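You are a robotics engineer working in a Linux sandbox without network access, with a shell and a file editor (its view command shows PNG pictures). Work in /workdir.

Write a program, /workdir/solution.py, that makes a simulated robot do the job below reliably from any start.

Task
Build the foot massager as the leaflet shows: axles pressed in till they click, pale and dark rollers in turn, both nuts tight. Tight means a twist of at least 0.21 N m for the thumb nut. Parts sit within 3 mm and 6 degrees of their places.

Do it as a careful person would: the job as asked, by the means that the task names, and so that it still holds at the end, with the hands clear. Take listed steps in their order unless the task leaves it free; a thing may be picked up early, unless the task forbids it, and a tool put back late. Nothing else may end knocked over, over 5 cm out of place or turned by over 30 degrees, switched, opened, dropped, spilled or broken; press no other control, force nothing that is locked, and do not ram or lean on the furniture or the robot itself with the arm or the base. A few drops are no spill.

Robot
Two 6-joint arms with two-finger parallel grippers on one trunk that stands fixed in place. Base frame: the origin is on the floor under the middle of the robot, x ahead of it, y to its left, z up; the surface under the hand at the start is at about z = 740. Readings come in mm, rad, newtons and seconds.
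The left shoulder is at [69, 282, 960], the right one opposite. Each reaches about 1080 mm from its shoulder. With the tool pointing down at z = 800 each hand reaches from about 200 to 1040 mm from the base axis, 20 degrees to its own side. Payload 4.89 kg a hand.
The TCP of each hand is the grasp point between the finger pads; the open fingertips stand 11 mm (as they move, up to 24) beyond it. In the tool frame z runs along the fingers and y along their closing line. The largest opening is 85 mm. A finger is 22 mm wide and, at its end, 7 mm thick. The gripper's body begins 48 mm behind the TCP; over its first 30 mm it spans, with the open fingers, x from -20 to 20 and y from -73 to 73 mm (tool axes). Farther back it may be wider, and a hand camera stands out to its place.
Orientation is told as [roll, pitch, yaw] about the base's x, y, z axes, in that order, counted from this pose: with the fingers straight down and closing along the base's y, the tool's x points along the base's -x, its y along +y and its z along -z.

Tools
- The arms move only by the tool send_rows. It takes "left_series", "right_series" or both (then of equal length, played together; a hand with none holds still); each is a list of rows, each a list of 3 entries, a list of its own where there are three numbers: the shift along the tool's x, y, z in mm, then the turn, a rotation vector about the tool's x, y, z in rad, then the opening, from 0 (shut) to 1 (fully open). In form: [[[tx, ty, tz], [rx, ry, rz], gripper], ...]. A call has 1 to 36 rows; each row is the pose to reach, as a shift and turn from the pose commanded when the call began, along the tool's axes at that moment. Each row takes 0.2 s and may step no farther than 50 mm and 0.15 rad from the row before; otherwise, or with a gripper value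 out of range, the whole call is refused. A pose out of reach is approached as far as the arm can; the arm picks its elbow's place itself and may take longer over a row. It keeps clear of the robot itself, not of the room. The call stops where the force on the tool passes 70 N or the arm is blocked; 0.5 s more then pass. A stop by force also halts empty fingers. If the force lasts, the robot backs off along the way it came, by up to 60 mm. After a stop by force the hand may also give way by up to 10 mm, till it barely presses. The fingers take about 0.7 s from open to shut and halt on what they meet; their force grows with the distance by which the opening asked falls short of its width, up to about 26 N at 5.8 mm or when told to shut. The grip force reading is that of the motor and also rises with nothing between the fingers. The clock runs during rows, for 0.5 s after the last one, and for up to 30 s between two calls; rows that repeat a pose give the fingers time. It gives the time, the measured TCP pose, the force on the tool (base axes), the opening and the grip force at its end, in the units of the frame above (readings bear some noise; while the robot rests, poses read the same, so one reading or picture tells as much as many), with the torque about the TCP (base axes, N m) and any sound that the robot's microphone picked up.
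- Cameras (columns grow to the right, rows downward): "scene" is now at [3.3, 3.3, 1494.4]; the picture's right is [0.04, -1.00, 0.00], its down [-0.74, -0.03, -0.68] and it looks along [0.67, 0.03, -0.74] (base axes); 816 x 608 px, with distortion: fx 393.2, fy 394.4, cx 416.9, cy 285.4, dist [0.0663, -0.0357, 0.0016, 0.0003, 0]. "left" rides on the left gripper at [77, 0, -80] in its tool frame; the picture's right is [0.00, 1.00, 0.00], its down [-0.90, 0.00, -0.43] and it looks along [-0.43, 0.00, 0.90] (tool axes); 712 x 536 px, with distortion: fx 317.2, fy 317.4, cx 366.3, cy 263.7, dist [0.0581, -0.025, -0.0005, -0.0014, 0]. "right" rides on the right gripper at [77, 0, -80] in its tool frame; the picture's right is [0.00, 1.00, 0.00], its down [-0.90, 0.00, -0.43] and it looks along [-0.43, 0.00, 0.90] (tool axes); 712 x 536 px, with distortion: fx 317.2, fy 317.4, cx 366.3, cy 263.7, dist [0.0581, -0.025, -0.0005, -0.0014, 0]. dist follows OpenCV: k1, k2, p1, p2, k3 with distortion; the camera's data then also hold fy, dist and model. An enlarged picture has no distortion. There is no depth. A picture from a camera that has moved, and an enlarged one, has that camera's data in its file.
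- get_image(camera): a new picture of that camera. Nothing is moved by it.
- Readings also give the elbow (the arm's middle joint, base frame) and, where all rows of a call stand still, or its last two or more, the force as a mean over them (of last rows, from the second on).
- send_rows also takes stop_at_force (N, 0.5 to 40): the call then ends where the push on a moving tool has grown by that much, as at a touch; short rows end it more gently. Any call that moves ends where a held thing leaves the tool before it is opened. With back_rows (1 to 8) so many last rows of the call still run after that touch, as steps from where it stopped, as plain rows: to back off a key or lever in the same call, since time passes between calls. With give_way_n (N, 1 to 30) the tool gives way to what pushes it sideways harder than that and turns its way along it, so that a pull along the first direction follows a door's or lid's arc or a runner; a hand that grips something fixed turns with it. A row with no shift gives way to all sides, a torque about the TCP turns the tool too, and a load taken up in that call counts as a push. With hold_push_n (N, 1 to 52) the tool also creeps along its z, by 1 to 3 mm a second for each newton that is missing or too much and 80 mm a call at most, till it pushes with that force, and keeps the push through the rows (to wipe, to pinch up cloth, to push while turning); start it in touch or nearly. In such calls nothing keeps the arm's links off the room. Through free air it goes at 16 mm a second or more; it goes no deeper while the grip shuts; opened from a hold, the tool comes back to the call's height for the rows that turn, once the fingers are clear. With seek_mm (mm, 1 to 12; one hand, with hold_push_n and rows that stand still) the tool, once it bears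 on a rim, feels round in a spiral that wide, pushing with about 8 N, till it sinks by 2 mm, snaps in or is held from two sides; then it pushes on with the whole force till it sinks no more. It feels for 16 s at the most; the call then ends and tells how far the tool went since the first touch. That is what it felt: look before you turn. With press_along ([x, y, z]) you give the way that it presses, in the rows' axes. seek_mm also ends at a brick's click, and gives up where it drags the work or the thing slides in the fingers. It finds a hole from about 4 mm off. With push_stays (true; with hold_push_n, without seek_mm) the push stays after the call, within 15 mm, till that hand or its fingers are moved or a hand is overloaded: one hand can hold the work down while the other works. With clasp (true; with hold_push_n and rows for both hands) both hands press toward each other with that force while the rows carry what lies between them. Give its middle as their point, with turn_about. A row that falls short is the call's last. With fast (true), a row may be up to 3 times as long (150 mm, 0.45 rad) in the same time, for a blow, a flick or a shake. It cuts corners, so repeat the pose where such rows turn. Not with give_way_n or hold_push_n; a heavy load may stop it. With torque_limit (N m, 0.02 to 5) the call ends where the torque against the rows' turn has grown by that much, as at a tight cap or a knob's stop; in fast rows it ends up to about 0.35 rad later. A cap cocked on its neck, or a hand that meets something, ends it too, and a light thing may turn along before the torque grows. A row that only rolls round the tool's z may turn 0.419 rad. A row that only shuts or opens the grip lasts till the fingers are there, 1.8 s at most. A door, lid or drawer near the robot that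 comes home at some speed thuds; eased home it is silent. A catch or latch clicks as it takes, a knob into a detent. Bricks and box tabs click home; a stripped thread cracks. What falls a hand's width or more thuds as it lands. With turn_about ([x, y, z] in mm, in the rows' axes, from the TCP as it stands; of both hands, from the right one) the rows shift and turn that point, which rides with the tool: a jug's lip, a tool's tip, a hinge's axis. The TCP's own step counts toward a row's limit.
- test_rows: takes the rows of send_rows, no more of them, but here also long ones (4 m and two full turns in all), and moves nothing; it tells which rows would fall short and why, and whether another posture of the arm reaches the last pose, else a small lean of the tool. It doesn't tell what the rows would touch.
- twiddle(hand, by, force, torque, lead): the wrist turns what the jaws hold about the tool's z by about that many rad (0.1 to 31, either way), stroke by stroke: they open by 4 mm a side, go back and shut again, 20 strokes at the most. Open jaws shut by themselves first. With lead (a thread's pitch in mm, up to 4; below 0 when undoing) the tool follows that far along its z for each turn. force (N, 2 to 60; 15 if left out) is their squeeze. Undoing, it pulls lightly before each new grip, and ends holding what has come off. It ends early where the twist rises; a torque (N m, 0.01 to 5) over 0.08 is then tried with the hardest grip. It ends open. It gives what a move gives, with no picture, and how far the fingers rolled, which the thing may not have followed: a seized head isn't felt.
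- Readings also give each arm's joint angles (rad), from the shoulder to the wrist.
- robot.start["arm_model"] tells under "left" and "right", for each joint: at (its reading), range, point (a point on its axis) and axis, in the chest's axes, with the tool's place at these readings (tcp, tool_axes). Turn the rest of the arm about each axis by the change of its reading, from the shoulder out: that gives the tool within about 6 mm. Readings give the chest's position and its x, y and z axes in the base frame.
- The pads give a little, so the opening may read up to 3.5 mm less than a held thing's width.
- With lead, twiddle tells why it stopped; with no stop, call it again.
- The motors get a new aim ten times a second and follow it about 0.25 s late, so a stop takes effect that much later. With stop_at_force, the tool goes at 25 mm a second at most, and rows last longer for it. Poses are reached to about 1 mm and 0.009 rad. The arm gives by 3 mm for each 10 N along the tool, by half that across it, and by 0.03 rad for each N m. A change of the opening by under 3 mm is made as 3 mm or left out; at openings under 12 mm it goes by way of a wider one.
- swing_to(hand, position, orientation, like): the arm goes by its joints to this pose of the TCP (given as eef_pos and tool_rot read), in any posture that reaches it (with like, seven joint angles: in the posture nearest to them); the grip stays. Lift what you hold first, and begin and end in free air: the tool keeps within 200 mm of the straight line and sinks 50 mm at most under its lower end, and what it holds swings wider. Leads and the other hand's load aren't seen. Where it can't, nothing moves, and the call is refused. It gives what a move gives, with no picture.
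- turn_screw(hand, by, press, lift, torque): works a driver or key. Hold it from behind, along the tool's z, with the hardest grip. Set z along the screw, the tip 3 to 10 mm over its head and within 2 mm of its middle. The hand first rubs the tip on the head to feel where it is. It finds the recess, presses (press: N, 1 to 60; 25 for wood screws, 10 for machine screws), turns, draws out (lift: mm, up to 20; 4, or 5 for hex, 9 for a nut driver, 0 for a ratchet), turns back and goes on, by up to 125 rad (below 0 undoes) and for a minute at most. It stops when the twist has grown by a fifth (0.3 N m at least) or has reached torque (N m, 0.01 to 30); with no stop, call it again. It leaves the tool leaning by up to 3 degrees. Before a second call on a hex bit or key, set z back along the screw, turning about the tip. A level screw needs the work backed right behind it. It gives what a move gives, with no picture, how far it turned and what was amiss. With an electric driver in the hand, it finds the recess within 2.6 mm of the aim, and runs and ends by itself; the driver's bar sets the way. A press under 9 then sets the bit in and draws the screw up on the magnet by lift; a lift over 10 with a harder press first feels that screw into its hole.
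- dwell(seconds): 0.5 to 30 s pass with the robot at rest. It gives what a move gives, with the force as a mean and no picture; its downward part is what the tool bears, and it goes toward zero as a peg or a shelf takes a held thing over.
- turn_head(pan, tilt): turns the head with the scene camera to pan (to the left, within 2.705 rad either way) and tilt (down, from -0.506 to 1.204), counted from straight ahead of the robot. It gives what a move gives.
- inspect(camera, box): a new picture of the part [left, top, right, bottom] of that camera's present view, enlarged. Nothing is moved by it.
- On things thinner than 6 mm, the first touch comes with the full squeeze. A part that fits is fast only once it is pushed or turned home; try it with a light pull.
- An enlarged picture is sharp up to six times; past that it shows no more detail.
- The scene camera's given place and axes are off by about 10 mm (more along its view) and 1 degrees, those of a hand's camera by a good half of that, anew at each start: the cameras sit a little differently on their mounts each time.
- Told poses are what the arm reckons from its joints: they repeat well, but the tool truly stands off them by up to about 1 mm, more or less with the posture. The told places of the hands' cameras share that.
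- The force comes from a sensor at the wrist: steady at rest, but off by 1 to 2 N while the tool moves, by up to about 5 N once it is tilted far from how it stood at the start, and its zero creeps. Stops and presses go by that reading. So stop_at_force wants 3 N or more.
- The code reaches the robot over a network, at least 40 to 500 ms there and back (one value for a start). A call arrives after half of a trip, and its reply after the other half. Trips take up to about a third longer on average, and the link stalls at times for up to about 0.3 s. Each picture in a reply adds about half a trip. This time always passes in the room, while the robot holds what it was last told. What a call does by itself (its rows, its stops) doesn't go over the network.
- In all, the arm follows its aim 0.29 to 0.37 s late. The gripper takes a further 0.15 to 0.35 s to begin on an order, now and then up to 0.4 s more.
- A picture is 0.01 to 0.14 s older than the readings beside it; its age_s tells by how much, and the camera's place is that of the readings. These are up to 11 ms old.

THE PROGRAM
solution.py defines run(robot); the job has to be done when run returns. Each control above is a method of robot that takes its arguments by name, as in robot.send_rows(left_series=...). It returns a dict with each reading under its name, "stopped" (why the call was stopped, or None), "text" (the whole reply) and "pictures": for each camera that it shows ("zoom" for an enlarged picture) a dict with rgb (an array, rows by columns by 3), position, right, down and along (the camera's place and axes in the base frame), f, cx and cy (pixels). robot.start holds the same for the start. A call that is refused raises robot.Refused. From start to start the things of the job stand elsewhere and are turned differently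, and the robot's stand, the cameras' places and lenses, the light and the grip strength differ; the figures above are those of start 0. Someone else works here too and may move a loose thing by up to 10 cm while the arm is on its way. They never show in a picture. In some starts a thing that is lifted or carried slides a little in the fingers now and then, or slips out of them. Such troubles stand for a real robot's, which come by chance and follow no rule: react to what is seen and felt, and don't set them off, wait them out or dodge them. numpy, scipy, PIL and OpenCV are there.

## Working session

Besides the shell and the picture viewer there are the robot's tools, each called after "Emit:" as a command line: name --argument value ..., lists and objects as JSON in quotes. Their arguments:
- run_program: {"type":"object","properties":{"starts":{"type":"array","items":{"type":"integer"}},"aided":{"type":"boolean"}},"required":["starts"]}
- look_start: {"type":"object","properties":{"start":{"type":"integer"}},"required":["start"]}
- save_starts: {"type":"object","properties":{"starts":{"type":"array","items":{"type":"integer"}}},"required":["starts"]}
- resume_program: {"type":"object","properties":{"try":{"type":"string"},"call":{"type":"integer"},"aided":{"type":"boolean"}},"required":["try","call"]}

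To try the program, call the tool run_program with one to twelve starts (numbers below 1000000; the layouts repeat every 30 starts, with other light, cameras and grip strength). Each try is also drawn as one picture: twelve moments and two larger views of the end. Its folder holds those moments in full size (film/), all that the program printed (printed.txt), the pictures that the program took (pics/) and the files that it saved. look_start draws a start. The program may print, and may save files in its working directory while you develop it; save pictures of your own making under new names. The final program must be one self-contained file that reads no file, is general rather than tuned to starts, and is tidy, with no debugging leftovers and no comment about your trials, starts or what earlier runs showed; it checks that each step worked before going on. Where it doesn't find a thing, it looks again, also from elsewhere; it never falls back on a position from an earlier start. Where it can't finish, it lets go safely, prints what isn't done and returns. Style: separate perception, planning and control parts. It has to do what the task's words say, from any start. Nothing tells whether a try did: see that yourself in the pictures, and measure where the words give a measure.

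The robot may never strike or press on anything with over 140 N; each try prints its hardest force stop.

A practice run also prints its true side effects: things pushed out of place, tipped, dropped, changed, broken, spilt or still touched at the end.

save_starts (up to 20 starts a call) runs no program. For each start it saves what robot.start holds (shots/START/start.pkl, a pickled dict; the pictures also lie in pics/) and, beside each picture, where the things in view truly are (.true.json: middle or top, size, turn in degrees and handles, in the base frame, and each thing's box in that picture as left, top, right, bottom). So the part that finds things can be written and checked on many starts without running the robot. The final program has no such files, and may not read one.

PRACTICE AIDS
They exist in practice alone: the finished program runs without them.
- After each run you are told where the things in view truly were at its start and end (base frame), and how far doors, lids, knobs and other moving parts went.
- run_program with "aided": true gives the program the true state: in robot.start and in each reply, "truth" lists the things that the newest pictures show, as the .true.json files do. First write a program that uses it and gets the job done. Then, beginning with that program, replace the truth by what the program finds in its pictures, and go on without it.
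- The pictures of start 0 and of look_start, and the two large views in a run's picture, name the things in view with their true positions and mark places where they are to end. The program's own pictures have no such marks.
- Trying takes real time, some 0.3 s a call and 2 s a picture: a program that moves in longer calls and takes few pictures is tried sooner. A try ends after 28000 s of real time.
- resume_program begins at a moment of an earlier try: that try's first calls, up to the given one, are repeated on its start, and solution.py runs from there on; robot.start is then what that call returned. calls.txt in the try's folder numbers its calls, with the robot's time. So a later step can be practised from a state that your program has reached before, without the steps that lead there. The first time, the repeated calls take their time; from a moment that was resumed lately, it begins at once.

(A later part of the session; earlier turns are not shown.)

```bash
cd /workdir; cat dev/p3_planning.py
```

```text
# ======================================================================================================
# Planning
# ======================================================================================================

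SKY = TABLE + RAIL_HEIGHT + ROD_TOP + NUT.length + 12.0     # over everything but the leaflet
ROOMY, TIGHT = 10.0, 2.5                                    # gaps round the gripper: all it wants, the least it needs
STEEPEST = np.radians(57.0)                                 # the tool's largest lean
JAW_MARGIN = 14.0                                           # how much wider than a part the jaws open to take it
APPROACH = 45.0                                             # how far from a grasp the hand stops to look


@dataclass
class Scene:
    """What is known of the table."""
    middle: np.ndarray
    rail: Pose
    ground: Ground
    leaflet: np.ndarray = field(default_factory=lambda: np.zeros((0, 3)))
    loose: list = field(default_factory=list)
    built: list = field(default_factory=list)

    def side_of(self, point):
        return LEFT if point[1] > self.middle[1] else RIGHT

    def missing(self, kind):
        return kind.count - sum(thing.kind is kind for thing in self.loose + self.built)

    def pieces(self):
        things = [(self.rail, assembly_shape(self.built))] + [(part.pose, part.kind.shape) for part in self.loose]
        return [pose @ piece for pose, shape in things for piece in shape.pieces()]

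    def obstacles(self, without=None):
        return np.vstack([self.rail @ assembly_shape(self.built).surface(), self.leaflet]
                         + [part.surface() for part in self.loose if part is not without])


class Checker:
    """Tests poses of one hand against the scene as it is now."""

    def __init__(self, scene, side, without=None):
        self.side = side
        self.points = scene.obstacles(without)
        self.tree = cKDTree(self.points)
        self.floor = scene.ground.floor()

    def gap(self, tools, opening):
        """The least gap between hand or wrist and the obstacles, up to ROOMY; below zero where they meet."""
        low, high = gripper_boxes(opening).transpose(1, 0, 2)[:, :, None]
        least = ROOMY
        for tool in tools:
            local = tool.inverse() @ self.points
            local = local[((local > low.min(0) - ROOMY) & (local < high.max(0) + ROOMY)).all(1)]
            balls = wrist_balls(self.side, tool)
            wrist = min(self.tree.query(balls)[0].min(), balls[:, 2].min() - BOARD) - WRIST_RADIUS
            least = min(np.maximum(low - local, local - high).max(2).min(initial=least), wrist)
            if least < TIGHT:
                break
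        return least

    def headroom(self, tool, *openings):
        """How far the gripper's lowest point is over the table or a board."""
        points = tool @ np.vstack([box for opening in openings for box in gripper_points(opening)])
        return float((points[:, 2] - self.floor(points)).min())


def strain(side, tool):
    """How awkward a pose is for the arm; infinite where the wrist can't turn that far."""
    twist = abs(tool_yaw(side, tool) - arm_plane(side, tool)[1])
    return np.inf if twist > 2.8 else 0.3 * twist ** 2 + 3.0 * (np.pi - tool.tilt)


def way_out(tool):
    """Poses on the way by which open fingers leave a part, or come to it: along the tool, then upright."""
    return [tool.backed(by) for by in (0.0, 15.0, 30.0)] + [tool.backed(APPROACH).shifted(up * Z) for up in (0, 35, 70)]


def pitch_of(grip):
    """The angle about the closing line between the fingers and a held part; above 0 its top leans to the camera."""
    return float(np.arctan2(grip.axis[0], -grip.axis[2]))


def fits_seat(kind, grip):
    """Whether a part held like this can go to its seat without being taken anew."""
    if kind.slender:
        pad = grip.inverse() @ (fingertip(kind.width) * Z)
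        return -STEEPEST < pitch_of(grip) < 0.3 and pad[2] > kind.length / 2 - 45.0
    return abs(pitch_of(grip)) < 0.3 and abs(grip.p[0]) < (25.0 if kind is COVER else 7.0)


def tipping(kind, grip):
    """The tool's pitch that sets a held part down, as nearly upright as can be, and the part's tilt then."""
    gripper = np.vstack(gripper_points(kind.width + JAW_MARGIN))
    surface, pitch = grip @ kind.shape.surface(), pitch_of(grip)
    tilts = {AXLE: (90,), SLEEVE: (90, 0), COVER: (0,)}.get(kind, (0, 10, 20, 90, 180))
    for tilt in np.radians(tilts):
        for lean in sorted((wrap(pitch - tilt), wrap(pitch + tilt)), key=abs):
            up = (POINTING_DOWN @ turn(Y * lean))[2]
            if abs(lean) < STEEPEST and (surface @ up).min() - (gripper @ up).min() < 5.0:
                return lean, tilt
    return None


@dataclass
class Grasp:
    part: Part
    side: int
    grip: Pose      # the part in the tool frame
    cost: float

    @property
    def tool(self):
        return self.part.pose @ self.grip.inverse()


def holds(kind, straight):
    """Poses of the tool in a part's frame with the fingertips 6 mm past a point of it: straight on, or all others."""
    if kind is COVER:
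        points, rolls = [(x, 0.0, 1.0) for x in (0, 15, -15, 60, -60, 90, -90, 118, -118)], (0.0, np.pi)
    else:
        heights = (kind.length / 2 - 20.0, 0.0) if kind.slender else (0.5,)
        points, rolls = [(0.0, 0.0, z) for z in heights], np.arange(24) * np.pi / 12
    pitches = np.radians([0] + [sign * angle for angle in (20, 35, 45, 55, 70, 90, 125, 145, 179) for sign in (1, -1)])
    for point in points:
        for roll in rolls:
            for pitch in pitches:
                if straight == (pitch == 0 and point in points[:3 if kind is COVER else 1]):
                    axes = turn(Z * roll) @ POINTING_DOWN @ turn(Y * pitch)
                    yield Pose(point, axes).backed(fingertip(kind.width) - 6.0)


def bite(kind, grip):
    """How long a stretch of the part's side lies between the pads."""
    local = grip @ (span(kind.length / 2 - 1.0, 1.0)[:, None] * Z)
    across = 0.0 if kind is COVER else np.abs(local[:, 0])
    return int(((across < 11.0) & (local[:, 2] < fingertip(kind.width))).sum())


def plan_grasps(scene, part, side, straight):
    """The grasps of a loose part that touch nothing else and lead on to its seat or to a better way of lying."""
    kind, checker = part.kind, Checker(scene, side, without=part)
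    opening, lying = kind.width + JAW_MARGIN, part.pose.tilt > 1.2
    ends = (np.eye(3), turn(Y * np.pi))[:2 if kind.reversible and lying else 1]
    grasps = []
    for tool in (part.pose @ Pose(R=end) @ hold for hold in holds(kind, straight) for end in ends):
        if np.pi - tool.tilt > STEEPEST or abs(tool.R[2, 1]) > (0.1 if lying else 0.8) or strain(side, tool) == np.inf:
            continue
        rise = max(0.0, 1.5 - checker.headroom(tool, opening, kind.width))
        tool = tool.shifted(rise * Z)
        grip = tool.inverse() @ part.pose
        if bite(kind, grip) < 8:
            continue
        grip = upright_grip(kind, grip)
        cost = strain(side, tool) + 0.3 * rise
        if not fits_seat(kind, grip):
            way_down = tipping(kind, grip)
            if way_down is None:
                continue
            cost += 15.0 + 10.0 * way_down[1] + 0.03 * abs(grip.p[0])
        elif kind is COVER:
            cost += 0.3 * abs(grip.p[0])
        gap = checker.gap(way_out(tool) + [tool.shifted(up * Z) for up in (25, 60)], opening)
        if gap >= TIGHT:
            grasps.append(Grasp(part, side, tool.inverse() @ part.pose, cost + ROOMY - gap))
    return grasps


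def upright_grip(kind, grip):
    """The same grip; of a part whose ends are alike, the end toward the palm counts as its top."""
    return grip @ Pose(R=turn(Y * np.pi)) if kind.reversible and grip.axis[2] > 0 else grip


def plan_set_down(scene, side, kind, grip, near):
    """Poses of the tool that leave a held part on bare table where it is easy to take again, best first."""
    lean, tilt = tipping(kind, grip) or (0.0, np.pi)
    checker, room = Checker(scene, side), scene.ground.room()
    surface = grip @ kind.shape.surface()
    beside = cKDTree(checker.points[checker.points[:, 2] < SKY][:, :2])
    spots = scene.middle[:2] + lattice(np.arange(-220.0, 160.0, 10.0), span(560.0, 10.0))
    spots = spots[(room(spots) > kind.width / 2 + 20.0) & (side * (spots[:, 1] - scene.middle[1]) > -60.0)]
    wish = np.linalg.norm(spots - near.p[:2], axis=1) + 3.0 * np.maximum(0.0, 110.0 - beside.query(spots)[0])
    wish += 2.0 * np.maximum(0.0, 70.0 - room(spots)) * (kind is not COVER)
    plans = []
    for index in np.argsort(wish)[:400]:
        for yaw in tool_yaw(side, near) + (span(0.3, 0.1) if kind is COVER else np.arange(12) * np.pi / 6):
            axes = turn(Z * yaw) @ POINTING_DOWN @ turn(Y * lean)
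            tool = Pose([*(spots[index] - (axes @ grip.p)[:2]), TABLE - (surface @ axes[2]).min()], axes)
            footprint = tool @ surface
            if room(footprint).min() < 10.0 or beside.query(footprint[:, :2])[0].min() < 10.0:
                continue
            tool = tool.shifted(max(0.0, 1.5 - checker.headroom(tool, kind.width + JAW_MARGIN, kind.width)) * Z)
            again = Pose((tool @ grip).p + 18.0 * Z, turn(Z * yaw) @ POINTING_DOWN)
            cost = wish[index] / 30 + strain(side, tool) - 4.0 * side * (tool @ grip).axis[1] + 4.0 * abs(yaw - tool_yaw(side, near)) * (kind is COVER)
            if cost < np.inf and checker.gap(way_out(tool) + [again], kind.width + JAW_MARGIN) > 6.0:
                plans.append((cost, tool))
        if len(plans) > 20:
            break
    return [tool for _, tool in sorted(plans, key=lambda plan: plan[0])]


def seating_pose(seat, rail, grip, axes):
    """The tool's pose with the held part in its seat, turned as little as possible from the given axes."""
    axes = swing(axes @ grip.axis, rail.axis) @ axes
    if seat.kind is COVER:
        axes = turn(Z * wrap(2 * (rail.heading - Pose(R=axes @ grip.R).heading)) / 2) @ axes
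    return Pose((rail @ seat.pose).p - axes @ grip.p, axes)


def viewing_pose(seat, seated):
    """A pose over the seat from which the camera sees past the held part to where it goes."""
    level = unit(seated.R[:, 1] * (1, 1, 0))
    if seat.kind is COVER:
        return seated.shifted((seat.stroke + 25.0) * Z - 75.0 * np.sign(level[0]) * level)
    toward_camera = unit(seated.R[:, 0] * (1, 1, 0))
    return seated.shifted((seat.stroke + 28.0) * Z - (15.0 if seat.kind.slender else 28.0) * toward_camera)


@dataclass
class Placement:
    seated: Pose
    short: float    # how far over its seat the part has to be let go, for the hand's sake
    cost: float


def plan_placements(scene, side, seat, grip):
    """The ways to bring a held part into its seat, best first."""
    kind, checker = seat.kind, Checker(scene, side)
    opening = kind.width + 8.0
    along = scene.rail.heading + np.arange(2 if kind is COVER else 24) * np.pi / (1 if kind is COVER else 12)
    plans = []
    for yaw in along:
        seated = seating_pose(seat, scene.rail, grip, turn(Z * yaw) @ POINTING_DOWN @ turn(Y * pitch_of(grip)))
        if strain(side, seated) == np.inf:
            continue
        gap, short = checker.gap([viewing_pose(seat, seated)], opening), None
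        for lift in np.arange(seat.stroke + 10.0, -4.0, -4.0).clip(0.0):
            here = checker.gap([seated.shifted(lift * Z)], opening)
            if min(gap, here) < TIGHT:
                break
            gap, short = min(gap, here), lift
        if short is None or short > (seat.stroke - 25.0 if kind in (PALE, DARK) else 0.0):
            continue
        gap = min(gap, checker.gap(way_out(seated.shifted(short * Z)), opening))
        if gap >= TIGHT:
            skew = abs(seated.R[:, 1] @ scene.rail.R[:, 0])
            plans.append(Placement(seated, short, strain(side, seated) + 0.3 * short + ROOMY - gap + 4.0 * skew ** 2))
    return sorted(plans, key=lambda plan: plan.cost)


def line(side, start, end, step=45.0):
    """Poses from one to another, no farther apart than a row may step."""
    first, last = tool_yaw(side, start), tool_yaw(side, end)
    tilt = turn_vector(swing(start.axis, end.axis))
    count = int(np.ceil(max(np.linalg.norm(end.p - start.p) / step,
                            (abs(last - first) + 1.6 * np.linalg.norm(tilt)) / 0.14, 1.0)))
    return [Pose(start.p + t * (end.p - start.p), tool_axes(first + t * (last - first), turn(t * tilt) @ start.axis))
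            for t in np.arange(1, count + 1) / count]


def route(scene, side, start, goal, load):
    """Corners of a way up, across and to a place over the goal. `load` is what is held, as points in the tool frame."""
    bulk = np.vstack(gripper_points(0.0) + gripper_points(FULL_OPENING) + [load])
    hang = max(-min((bulk @ tool.R[2]).min(), wrist_balls(side, tool)[:, 2].min() - tool.p[2] - WRIST_RADIUS)
               for tool in [start] + line(side, start, goal))
    leaflet = cKDTree(np.vstack([scene.leaflet, np.zeros(3)]))
    for level in (SKY, SKY + 50.0, SKY + 100.0):
        corners = [tool.shifted(max(0.0, level + hang - tool.p[2]) * Z) for tool in (start, goal)]
        if all(leaflet.query(tool @ bulk)[0].min() > 20.0 for tool in line(side, *corners, step=20.0)[:-1]):
            break
    return corners


def calibration_poses(middle):
    return [Pose(middle + (x, 0.0, z), tool_axes(yaw, turn(Y * pitch) @ -Z)) for x, z, yaw, pitch in
            ((40, 210, 0.0, 0.0), (0, 210, 1.2, 0.0), (0, 230, 0.0, 0.35), (0, 210, -1.2, 0.0))]


def survey_poses(middle, side, wide):
    """Where a hand looks from to see its half of the table; a wide survey adds the far corners."""
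    places = [(40, 130, 280, 0.0), (160, 300, 290, 0.0), (130, 450, 270, -0.9), (10, 440, 270, 0.0)]
    if wide:
        places += [(-90, 400, 260, 0.0), (-70, 90, 260, 0.0), (60, 0, 280, -1.3), (250, 420, 300, 0.0)]
    return [Pose(middle + (x, side * y, z), tool_axes(side * yaw)) for x, y, z, yaw in places]


def parking_pose(middle, side):
    return Pose((450.0, middle[1] + side * 480.0, 1050.0), tool_axes(0.0))
```

```bash
cd /workdir; cat dev/p4_control.py dev/p5_job.py
```

```text
# ======================================================================================================
# Control
# ======================================================================================================

class Setback(Exception):
    """A step went otherwise than planned."""


class Arm:
    """One arm with its gripper and camera.

    Rows count from the pose last commanded, which the robot doesn't tell. `aim` follows it by dead reckoning
    and is drawn toward `tool`, the pose in which the latest picture was taken.
    """

    def __init__(self, robot, side):
        self.robot, self.side = robot, side
        self.name = "left" if side == LEFT else "right"
        self.reply = robot.start
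        self.opening = FULL_OPENING
        self.held = None            # a Part whose pose is in the tool frame
        self.sounds = ""
        self.correction = Pose()
        self.mounts = []
        self.reset_aim()

    def reading(self, name):
        return np.array(self.reply[f"{self.name}_{name}"])

    def measured(self):
        axes = Rotation.from_euler("xyz", self.reading("tool_rot")).as_matrix() @ POINTING_DOWN
        return Pose(self.reading("eef_pos"), axes)

    def reset_aim(self):
        self.aim = self.tool = self.measured()
        self.sightings = 1

    def load(self):
        return self.held.surface() if self.held else np.zeros((0, 3))

    # ------------------------------------------------------------------------------------------ pictures

    def view_of(self, picture):
        """A picture of this hand's camera as a view with the gripper masked."""
        view = View(picture, self.correction)
        mount = self.measured().inverse() @ view.told
        self.mounts.append(np.r_[mount.p, turn_vector(mount.R)])
        mount = np.median(self.mounts, axis=0)
        self.tool = view.told @ Pose(mount[:3], turn(mount[3:])).inverse()
        view.cover(self.tool @ box for box in gripper_points(float(self.reading("width")))[:9])
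        return view

    def look(self):
        view = self.view_of(self.robot.get_image(camera=self.name)["pictures"][self.name])
        self.sightings += 1
        shift, twist = self.tool.p - self.aim.p, turn_vector(self.tool.R @ self.aim.R.T)
        gain = 1.0 if np.linalg.norm(shift) > 1.5 else 0.5
        self.aim = Pose(self.aim.p + gain * shift, turn(max(1 / self.sightings, 0.15) * twist) @ self.aim.R)
        return view

    def look_closely(self, view, points):
        """An enlarged picture of the part of the present view that shows the points."""
        pixels = view.project(points)
        size = np.minimum(view.size, view.size * max(((np.ptp(pixels, axis=0) + 16) / view.size).max(), 1 / 5))
        corner = np.clip((pixels.min(0) + pixels.max(0) - size) / 2, 0, view.size - size)
        box = [int(value) for value in (*corner, *(corner + size))]
        return self.view_of(self.robot.inspect(camera=self.name, box=box)["pictures"]["zoom"])

    # --------------------------------------------------------------------------------------------- moves

    def _rows(self, poses):
        steps = [self.aim.inverse() @ pose for pose in poses]
        return {f"{self.name}_series": [[step.p.tolist(), turn_vector(step.R).tolist(), self.opening / FULL_OPENING]
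                                        for step in steps]}

    def _path(self, corners, step=45.0):
        poses = [self.aim]
        for corner in corners:
            poses += line(self.side, poses[-1], corner, step) + [corner]
        return poses[1:]

    def take_reply(self, reply):
        self.reply = reply
        self.sounds += str(reply.get("heard", ""))

    def _follow(self, poses, **options):
        """Sends poses in as few calls as may be. Returns why the robot stopped early, or None."""
        while poses:
            turned = np.cumsum([np.linalg.norm(turn_vector(a.R.T @ b.R)) for a, b in zip([self.aim] + poses, poses)])
            count = min(36, int((turned < 2.9).sum()))
            self.take_reply(self.robot.send_rows(**self._rows(poses[:count]), **options))
            if self.reply["stopped"]:
                return self.reply["stopped"]
            self.aim, poses = poses[count - 1], poses[count:]
        return None

    def check_hold(self):
        if self.held and self.opening == 0 and abs(self.reading("width") - self.held.kind.width) > 4.0:
            name, self.held = self.held.kind.name, None
            raise Setback(f"the {name} is not in the hand")

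    def reaches(self, *corners):
        path = self._path(corners, step=150.0)
        return "every row is in reach" in self.robot.test_rows(**self._rows(path[::-(1 + len(path) // 20)][::-1]))

    def move(self, *corners):
        """Goes through free air."""
        stop = self._follow(self._path(corners))
        if stop or np.linalg.norm(self.measured().p - self.aim.p) > 8.0:
            self.reset_aim()
            self.check_hold()
            raise Setback(f"the {self.name} hand was held up: {stop or 'out of reach'}")
        self.check_hold()

    def feel(self, goal, force=6.0, step=5.0):
        """Goes slowly straight to a pose and stops at a touch. Returns how far short of it the hand is."""
        start = self.aim
        stop = self._follow(self._path([goal], step), stop_at_force=force)
        if stop:
            way = unit(goal.p - start.p)
            self.aim = goal.shifted(way * ((self.measured().p - goal.p) @ way))
            if "as much as was asked" not in stop:
                self.reset_aim()
                self.set_jaws(self.opening)
        self.check_hold()
        return float(np.linalg.norm(goal.p - self.aim.p)) if stop else 0.0

    def set_jaws(self, opening):
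        self.opening = min(opening, FULL_OPENING)
        if self._follow([self.aim]):
            self.reset_aim()

    def let_go(self):
        """Opens the jaws a little and draws them off the part."""
        width, self.held = self.held.kind.width, None
        self.set_jaws(width + 8.0)
        self.move(self.aim.backed(APPROACH))

    def act(self, control, **arguments):
        """Runs one of the robot's own routines, after which the commanded pose has to be found again."""
        self.take_reply(control(**arguments))
        self.reset_aim()


# ======================================================================================================
# The job
# ======================================================================================================

ATTEMPTS = 7
THREAD_PITCH = 1.25
TIGHTENING_TORQUE = 0.32


class Job:
    def __init__(self, robot):
        self.robot = robot
        self.arms = {side: Arm(robot, side) for side in (RIGHT, LEFT)}
        self.scene = None
        self.working = None     # the arm that is out over the table
        self.secured = set()    # axles that have clicked and nuts that are tight

    # ------------------------------------------------------------------------------------- getting about

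    def take_turn(self, side):
        """Gives the table to one arm; the other one parks."""
        if self.working not in (None, self.arms[side]):
            self.park(self.working)
        self.working = self.arms[side]
        return self.working

    def park(self, arm):
        self.travel(arm, parking_pose(self.scene.middle, arm.side), FULL_OPENING)

    def travel(self, arm, goal, opening=None):
        """Up, across, and carefully down to a pose; the jaws change on the way across."""
        up, over = route(self.scene, arm.side, arm.aim, goal, arm.load())
        rise = up.p[2] - arm.aim.p[2]
        corners = [arm.aim.shifted(14.0 * Z), up] if rise > 20.0 else [up] if rise > 0.0 else []
        if opening is not None and opening != arm.opening:
            if corners:
                arm.move(*corners)
            corners, arm.opening = [], opening
        arm.move(*corners, over)
        if over.p[2] > goal.p[2] and arm.feel(goal) > 0.0:
            raise Setback("something was in the hand's way")

    def can_travel(self, arm, goal, *further):
        return arm.reaches(*route(self.scene, arm.side, arm.aim, goal, arm.load()), goal, *further)

    # ------------------------------------------------------------------------------------ looking around

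    def find_rails(self):
        """Rough poses of the rod rail and the drilled rail, seen from where the hands start or from elsewhere."""
        shapes = (ROD_RAIL, DRILLED_RAIL)
        views = [arm.view_of(self.robot.start["pictures"][arm.name]) for arm in self.arms.values()]
        lookouts = [(RIGHT, 600.0, -60.0), (RIGHT, 720.0, -140.0), (LEFT, 600.0, 260.0), (LEFT, 720.0, 200.0)]
        matches = [find_rail(shape, views) for shape in shapes]
        while min(match.support for match in matches) < 0.7 and lookouts:
            side, x, y = lookouts.pop(0)
            arm = self.arms[side]
            arm.move(Pose((x, y, 1080.0), tool_axes(0.0)))
            views = [arm.look()]
            matches = [max(match, find_rail(shape, views), key=lambda m: m.support) for shape, match in zip(shapes, matches)]
        if min(match.support for match in matches) < 0.5:
            raise Setback("the rails are not to be seen")
        return [match.pose for match in matches]

    def get_bearings(self):
        """Finds the rails, measures on them how each camera sits, and finds the loose parts."""
        rail, cover = self.find_rails()
        rail = rail if rail.R[1, 0] > 0 else rail @ Pose(R=turn(Z * np.pi))
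        middle = np.array([*(rail.p + cover.p)[:2] / 2, TABLE])
        self.scene = scene = Scene(middle, rail, Ground(middle))
        self.park(self.arms[LEFT])
        views = {}
        for side in (RIGHT, LEFT):
            arm, sights = self.take_turn(side), []
            for pose in calibration_poses(middle):
                self.travel(arm, pose)
                sights.append(arm.look())
            arm.correction, (scene.rail, cover), misfit = calibrate(
                sights, [(ROD_RAIL, ROD_RAIL_HOLES, scene.rail), (DRILLED_RAIL, DRILLED_RAIL_HOLES, cover)])
            if misfit > 0.6:
                raise Setback(f"the {arm.name} camera's pictures of the rails disagree")
            views[side] = self.photograph(side, wide=False)
        scene.loose = [Part(COVER, cover.shifted(-RAIL_HEIGHT / 2 * Z))]
        scene.leaflet = find_leaflet([(shots[0], shots[k]) for shots in views.values() for k in (1, 3)])
        self.find_loose(views)

    def photograph(self, side, wide):
        arm, views = self.take_turn(side), []
        for pose in survey_poses(self.scene.middle, side, wide):
            self.travel(arm, pose, FULL_OPENING)
            views.append(arm.look())
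        return views

    def find_loose(self, views):
        """Adds to the scene those of the missing parts that show in each side's views."""
        scene = self.scene
        x, y = scene.middle[:2]
        for view in sum(views.values(), []):
            view.colour_map(None)
            view.cover(scene.pieces())
        for upright in (True, False):
            for kind in KINDS:
                for side, shots in views.items():
                    area = ((x - 220.0, x + 340.0), (y - 20.0 * side, y + 600.0 * side))
                    if scene.missing(kind):
                        found = find_parts(kind, shots, area, upright and kind is not NUT, scene.missing(kind))
                        scene.loose += found
                        for view in views.get(-side, []):
                            view.cover(part.pose @ piece for part in found for piece in part.kind.shape.pieces())
        for side, shots in views.items():
            scene.ground.update(shots, (y, y + 700.0 * side))

    # ---------------------------------------------------------------------------------------- the steps

    def choose_grasp(self, kind):
        """The best grasp in reach of any loose part of a kind; the arm at work goes on if it can."""
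        scene, grasps = self.scene, []
        parts = [part for part in scene.loose if part.kind is kind]
        for straight in (True, False):
            for part in parts:
                near_middle = abs(part.pose.p[1] - scene.middle[1]) < 120.0
                for side in (RIGHT, LEFT) if near_middle else (scene.side_of(part.pose.p),):
                    for grasp in plan_grasps(scene, part, side, straight):
                        grasp.cost += 8.0 * (side != self.working.side) + np.linalg.norm(part.pose.p - scene.rail.p) / 200
                        grasps.append(grasp)
            grasps.sort(key=lambda grasp: grasp.cost)
            for grasp in grasps[:25]:
                if self.can_travel(self.take_turn(grasp.side), grasp.tool.backed(APPROACH), grasp.tool):
                    return grasp
            grasps = []
        raise Setback(f"no {kind.name} can be taken" if parts else f"no {kind.name} is to be seen")

    def pick(self, grasp):
        """Takes a loose part, after a last look at it."""
        arm, part, kind = self.working, grasp.part, grasp.part.kind
        self.travel(arm, grasp.tool.backed(APPROACH), kind.width + JAW_MARGIN)
        seen = confirm_part(part, arm.look())
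        if seen is None:
            raise Setback(f"the {kind.name} is no longer where it was")
        part.pose = seen
        tool = grasp.tool
        tool = tool.shifted(max(0.0, 1.5 - Checker(self.scene, arm.side).headroom(tool, arm.opening, kind.width)) * Z)
        arm.move(tool.backed(APPROACH - 15.0))
        if arm.feel(tool) > 3.0:
            raise Setback(f"the fingers met something on their way to the {kind.name}")
        arm.set_jaws(0.0)
        self.scene.loose.remove(part)
        grip = upright_grip(kind, arm.aim.inverse() @ part.pose)
        arm.held = Part(kind, Pose(grip.p * (1, 0, 1), swing(grip.axis, unit(grip.axis * (1, 0, 1))) @ grip.R))
        arm.check_hold()

    def set_down(self):
        """Leaves the held part on bare table, as nearly upright as the grip allows."""
        arm, scene = self.working, self.scene
        kind, grip = arm.held.kind, arm.held.pose
        for tool in plan_set_down(scene, arm.side, kind, grip, arm.aim)[:12]:
            if self.can_travel(arm, tool.shifted(12.0 * Z), tool):
                break
        else:
            raise Setback(f"there is no room to put the {kind.name} down")
        self.travel(arm, tool.shifted(12.0 * Z))
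        arm.feel(tool.shifted(-1.5 * Z), force=4.0, step=2.5)
        pose = arm.aim @ grip
        if kind is not COVER:
            axis = Z if pose.tilt < 0.45 else pose.axis
            pose = resting_pose(kind, Pose(pose.p, swing(Z, axis)))
        part = Part(kind, pose.shifted((TABLE - (pose @ kind.shape.surface())[:, 2].min()) * Z))
        arm.let_go()
        scene.loose.append(part)

    def measure(self, seat):
        """Measures the held part and the assembly in the same pictures."""
        arm, scene = self.working, self.scene
        view = arm.look()
        held = arm.held
        mouth = scene.rail @ (seat.pose.p + (seat.stroke - seat.kind.length / 2) * Z)
        views = [view]
        if seat.kind is not COVER:
            views.append(arm.look_closely(view, np.vstack([arm.tool @ held.surface(), mouth + 14.0 * X, mouth - 14.0 * X,
                                                           mouth + 14.0 * Y, mouth - 14.0 * Y])))
        match = locate_held(held.kind, held.pose, arm.tool, views)
        if match.support < 0.4:
            raise Setback(f"the {held.kind.name} doesn't sit in the hand as it should")
        held.pose = arm.tool.inverse() @ match.pose
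        for view in views:
            view.cover(match.pose @ piece for piece in held.kind.shape.pieces())
        rail = track_assembly(scene.built, scene.rail, views)
        if rail is None:
            raise Setback("the rod rail is not where it was")
        scene.rail = rail

    def line_up(self, seat):
        """Brings the held part over its seat, in line with it. Returns the seated pose to command, and the plan."""
        arm, scene = self.working, self.scene
        plan = None
        for _ in range(5):
            if not fits_seat(seat.kind, arm.held.pose):
                raise Setback(f"the {seat.kind.name} has shifted in the fingers")
            if plan is None:
                plans = plan_placements(scene, arm.side, seat, arm.held.pose)[:8]
                plan = next((p for p in plans if self.can_travel(arm, viewing_pose(seat, p.seated), p.seated)), None)
                if plan is None:
                    raise Setback(f"the hand can't get at the place of the {seat}")
                self.travel(arm, viewing_pose(seat, plan.seated))
            self.measure(seat)
            wanted = seating_pose(seat, scene.rail, arm.held.pose, arm.tool.R)
            error = turn_vector(wanted.R @ arm.tool.R.T)
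            if np.linalg.norm(wanted.p - plan.seated.p) > 20.0 or np.linalg.norm(error) > 0.15:
                plan = None
            elif np.linalg.norm(error) > (0.012 if seat.kind.slender or seat.kind is COVER else 0.04):
                arm.move(viewing_pose(seat, Pose(wanted.p, turn(error) @ arm.aim.R)))
            else:
                foot = arm.held.pose @ (-seat.kind.length / 2 * Z)
                return Pose(wanted @ foot - arm.tool.R @ foot, arm.aim.R), plan
        raise Setback(f"the {seat.kind.name} won't line up")

    def insert(self, seat):
        """Puts the held part into its seat and lets it go."""
        arm, kind = self.working, seat.kind
        for _ in range(3):
            seated, plan = self.line_up(seat)
            start = seated.shifted((seat.stroke + 8.0) * Z)
            arm.move(*([start.shifted((arm.aim.p[2] - start.p[2]) * Z)] if kind is COVER else []), start)
            arm.sounds = ""
            depth = plan.short if plan.short > 0.0 else -3.0
            left = arm.feel(seated.shifted(depth * Z), force=7.0, step=2.5 if seat.stroke < 35.0 else 5.0)
            if kind is NUT:
                self.screw(seat)
                return
            if left + depth < plan.short + 4.0:
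                break
            arm.move(arm.aim.shifted((start.p[2] - arm.aim.p[2]) * Z))
        else:
            raise Setback(f"the {seat} won't go in")
        if kind is AXLE:
            arm.feel(seated.shifted(-12.0 * Z), force=30.0, step=2.0)
            if "snap" in arm.sounds:
                self.secured.add(seat)
        arm.let_go()

    def screw(self, seat):
        raise Stop()

    def shows_in_seat(self, seat, views):
        scene = self.scene
        scene.rail = track_assembly(scene.built, scene.rail, views[:1]) or scene.rail
        match = seated_match(seat, scene.built, scene.rail, views)
        return is_there(seat.kind, match, views)

    def fill(self, seat):
        """One attempt at a seat."""
        for _ in range(4):
            self.pick(self.choose_grasp(seat.kind))
            if fits_seat(seat.kind, self.working.held.pose):
                self.insert(seat)
                if not self.shows_in_seat(seat, [self.working.look()]):
                    raise Setback(f"the {seat} doesn't show in its place")
                self.scene.built.append(seat)
                return
            self.set_down()
        raise Setback(f"the {seat.kind.name} can't be taken the right way")
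```

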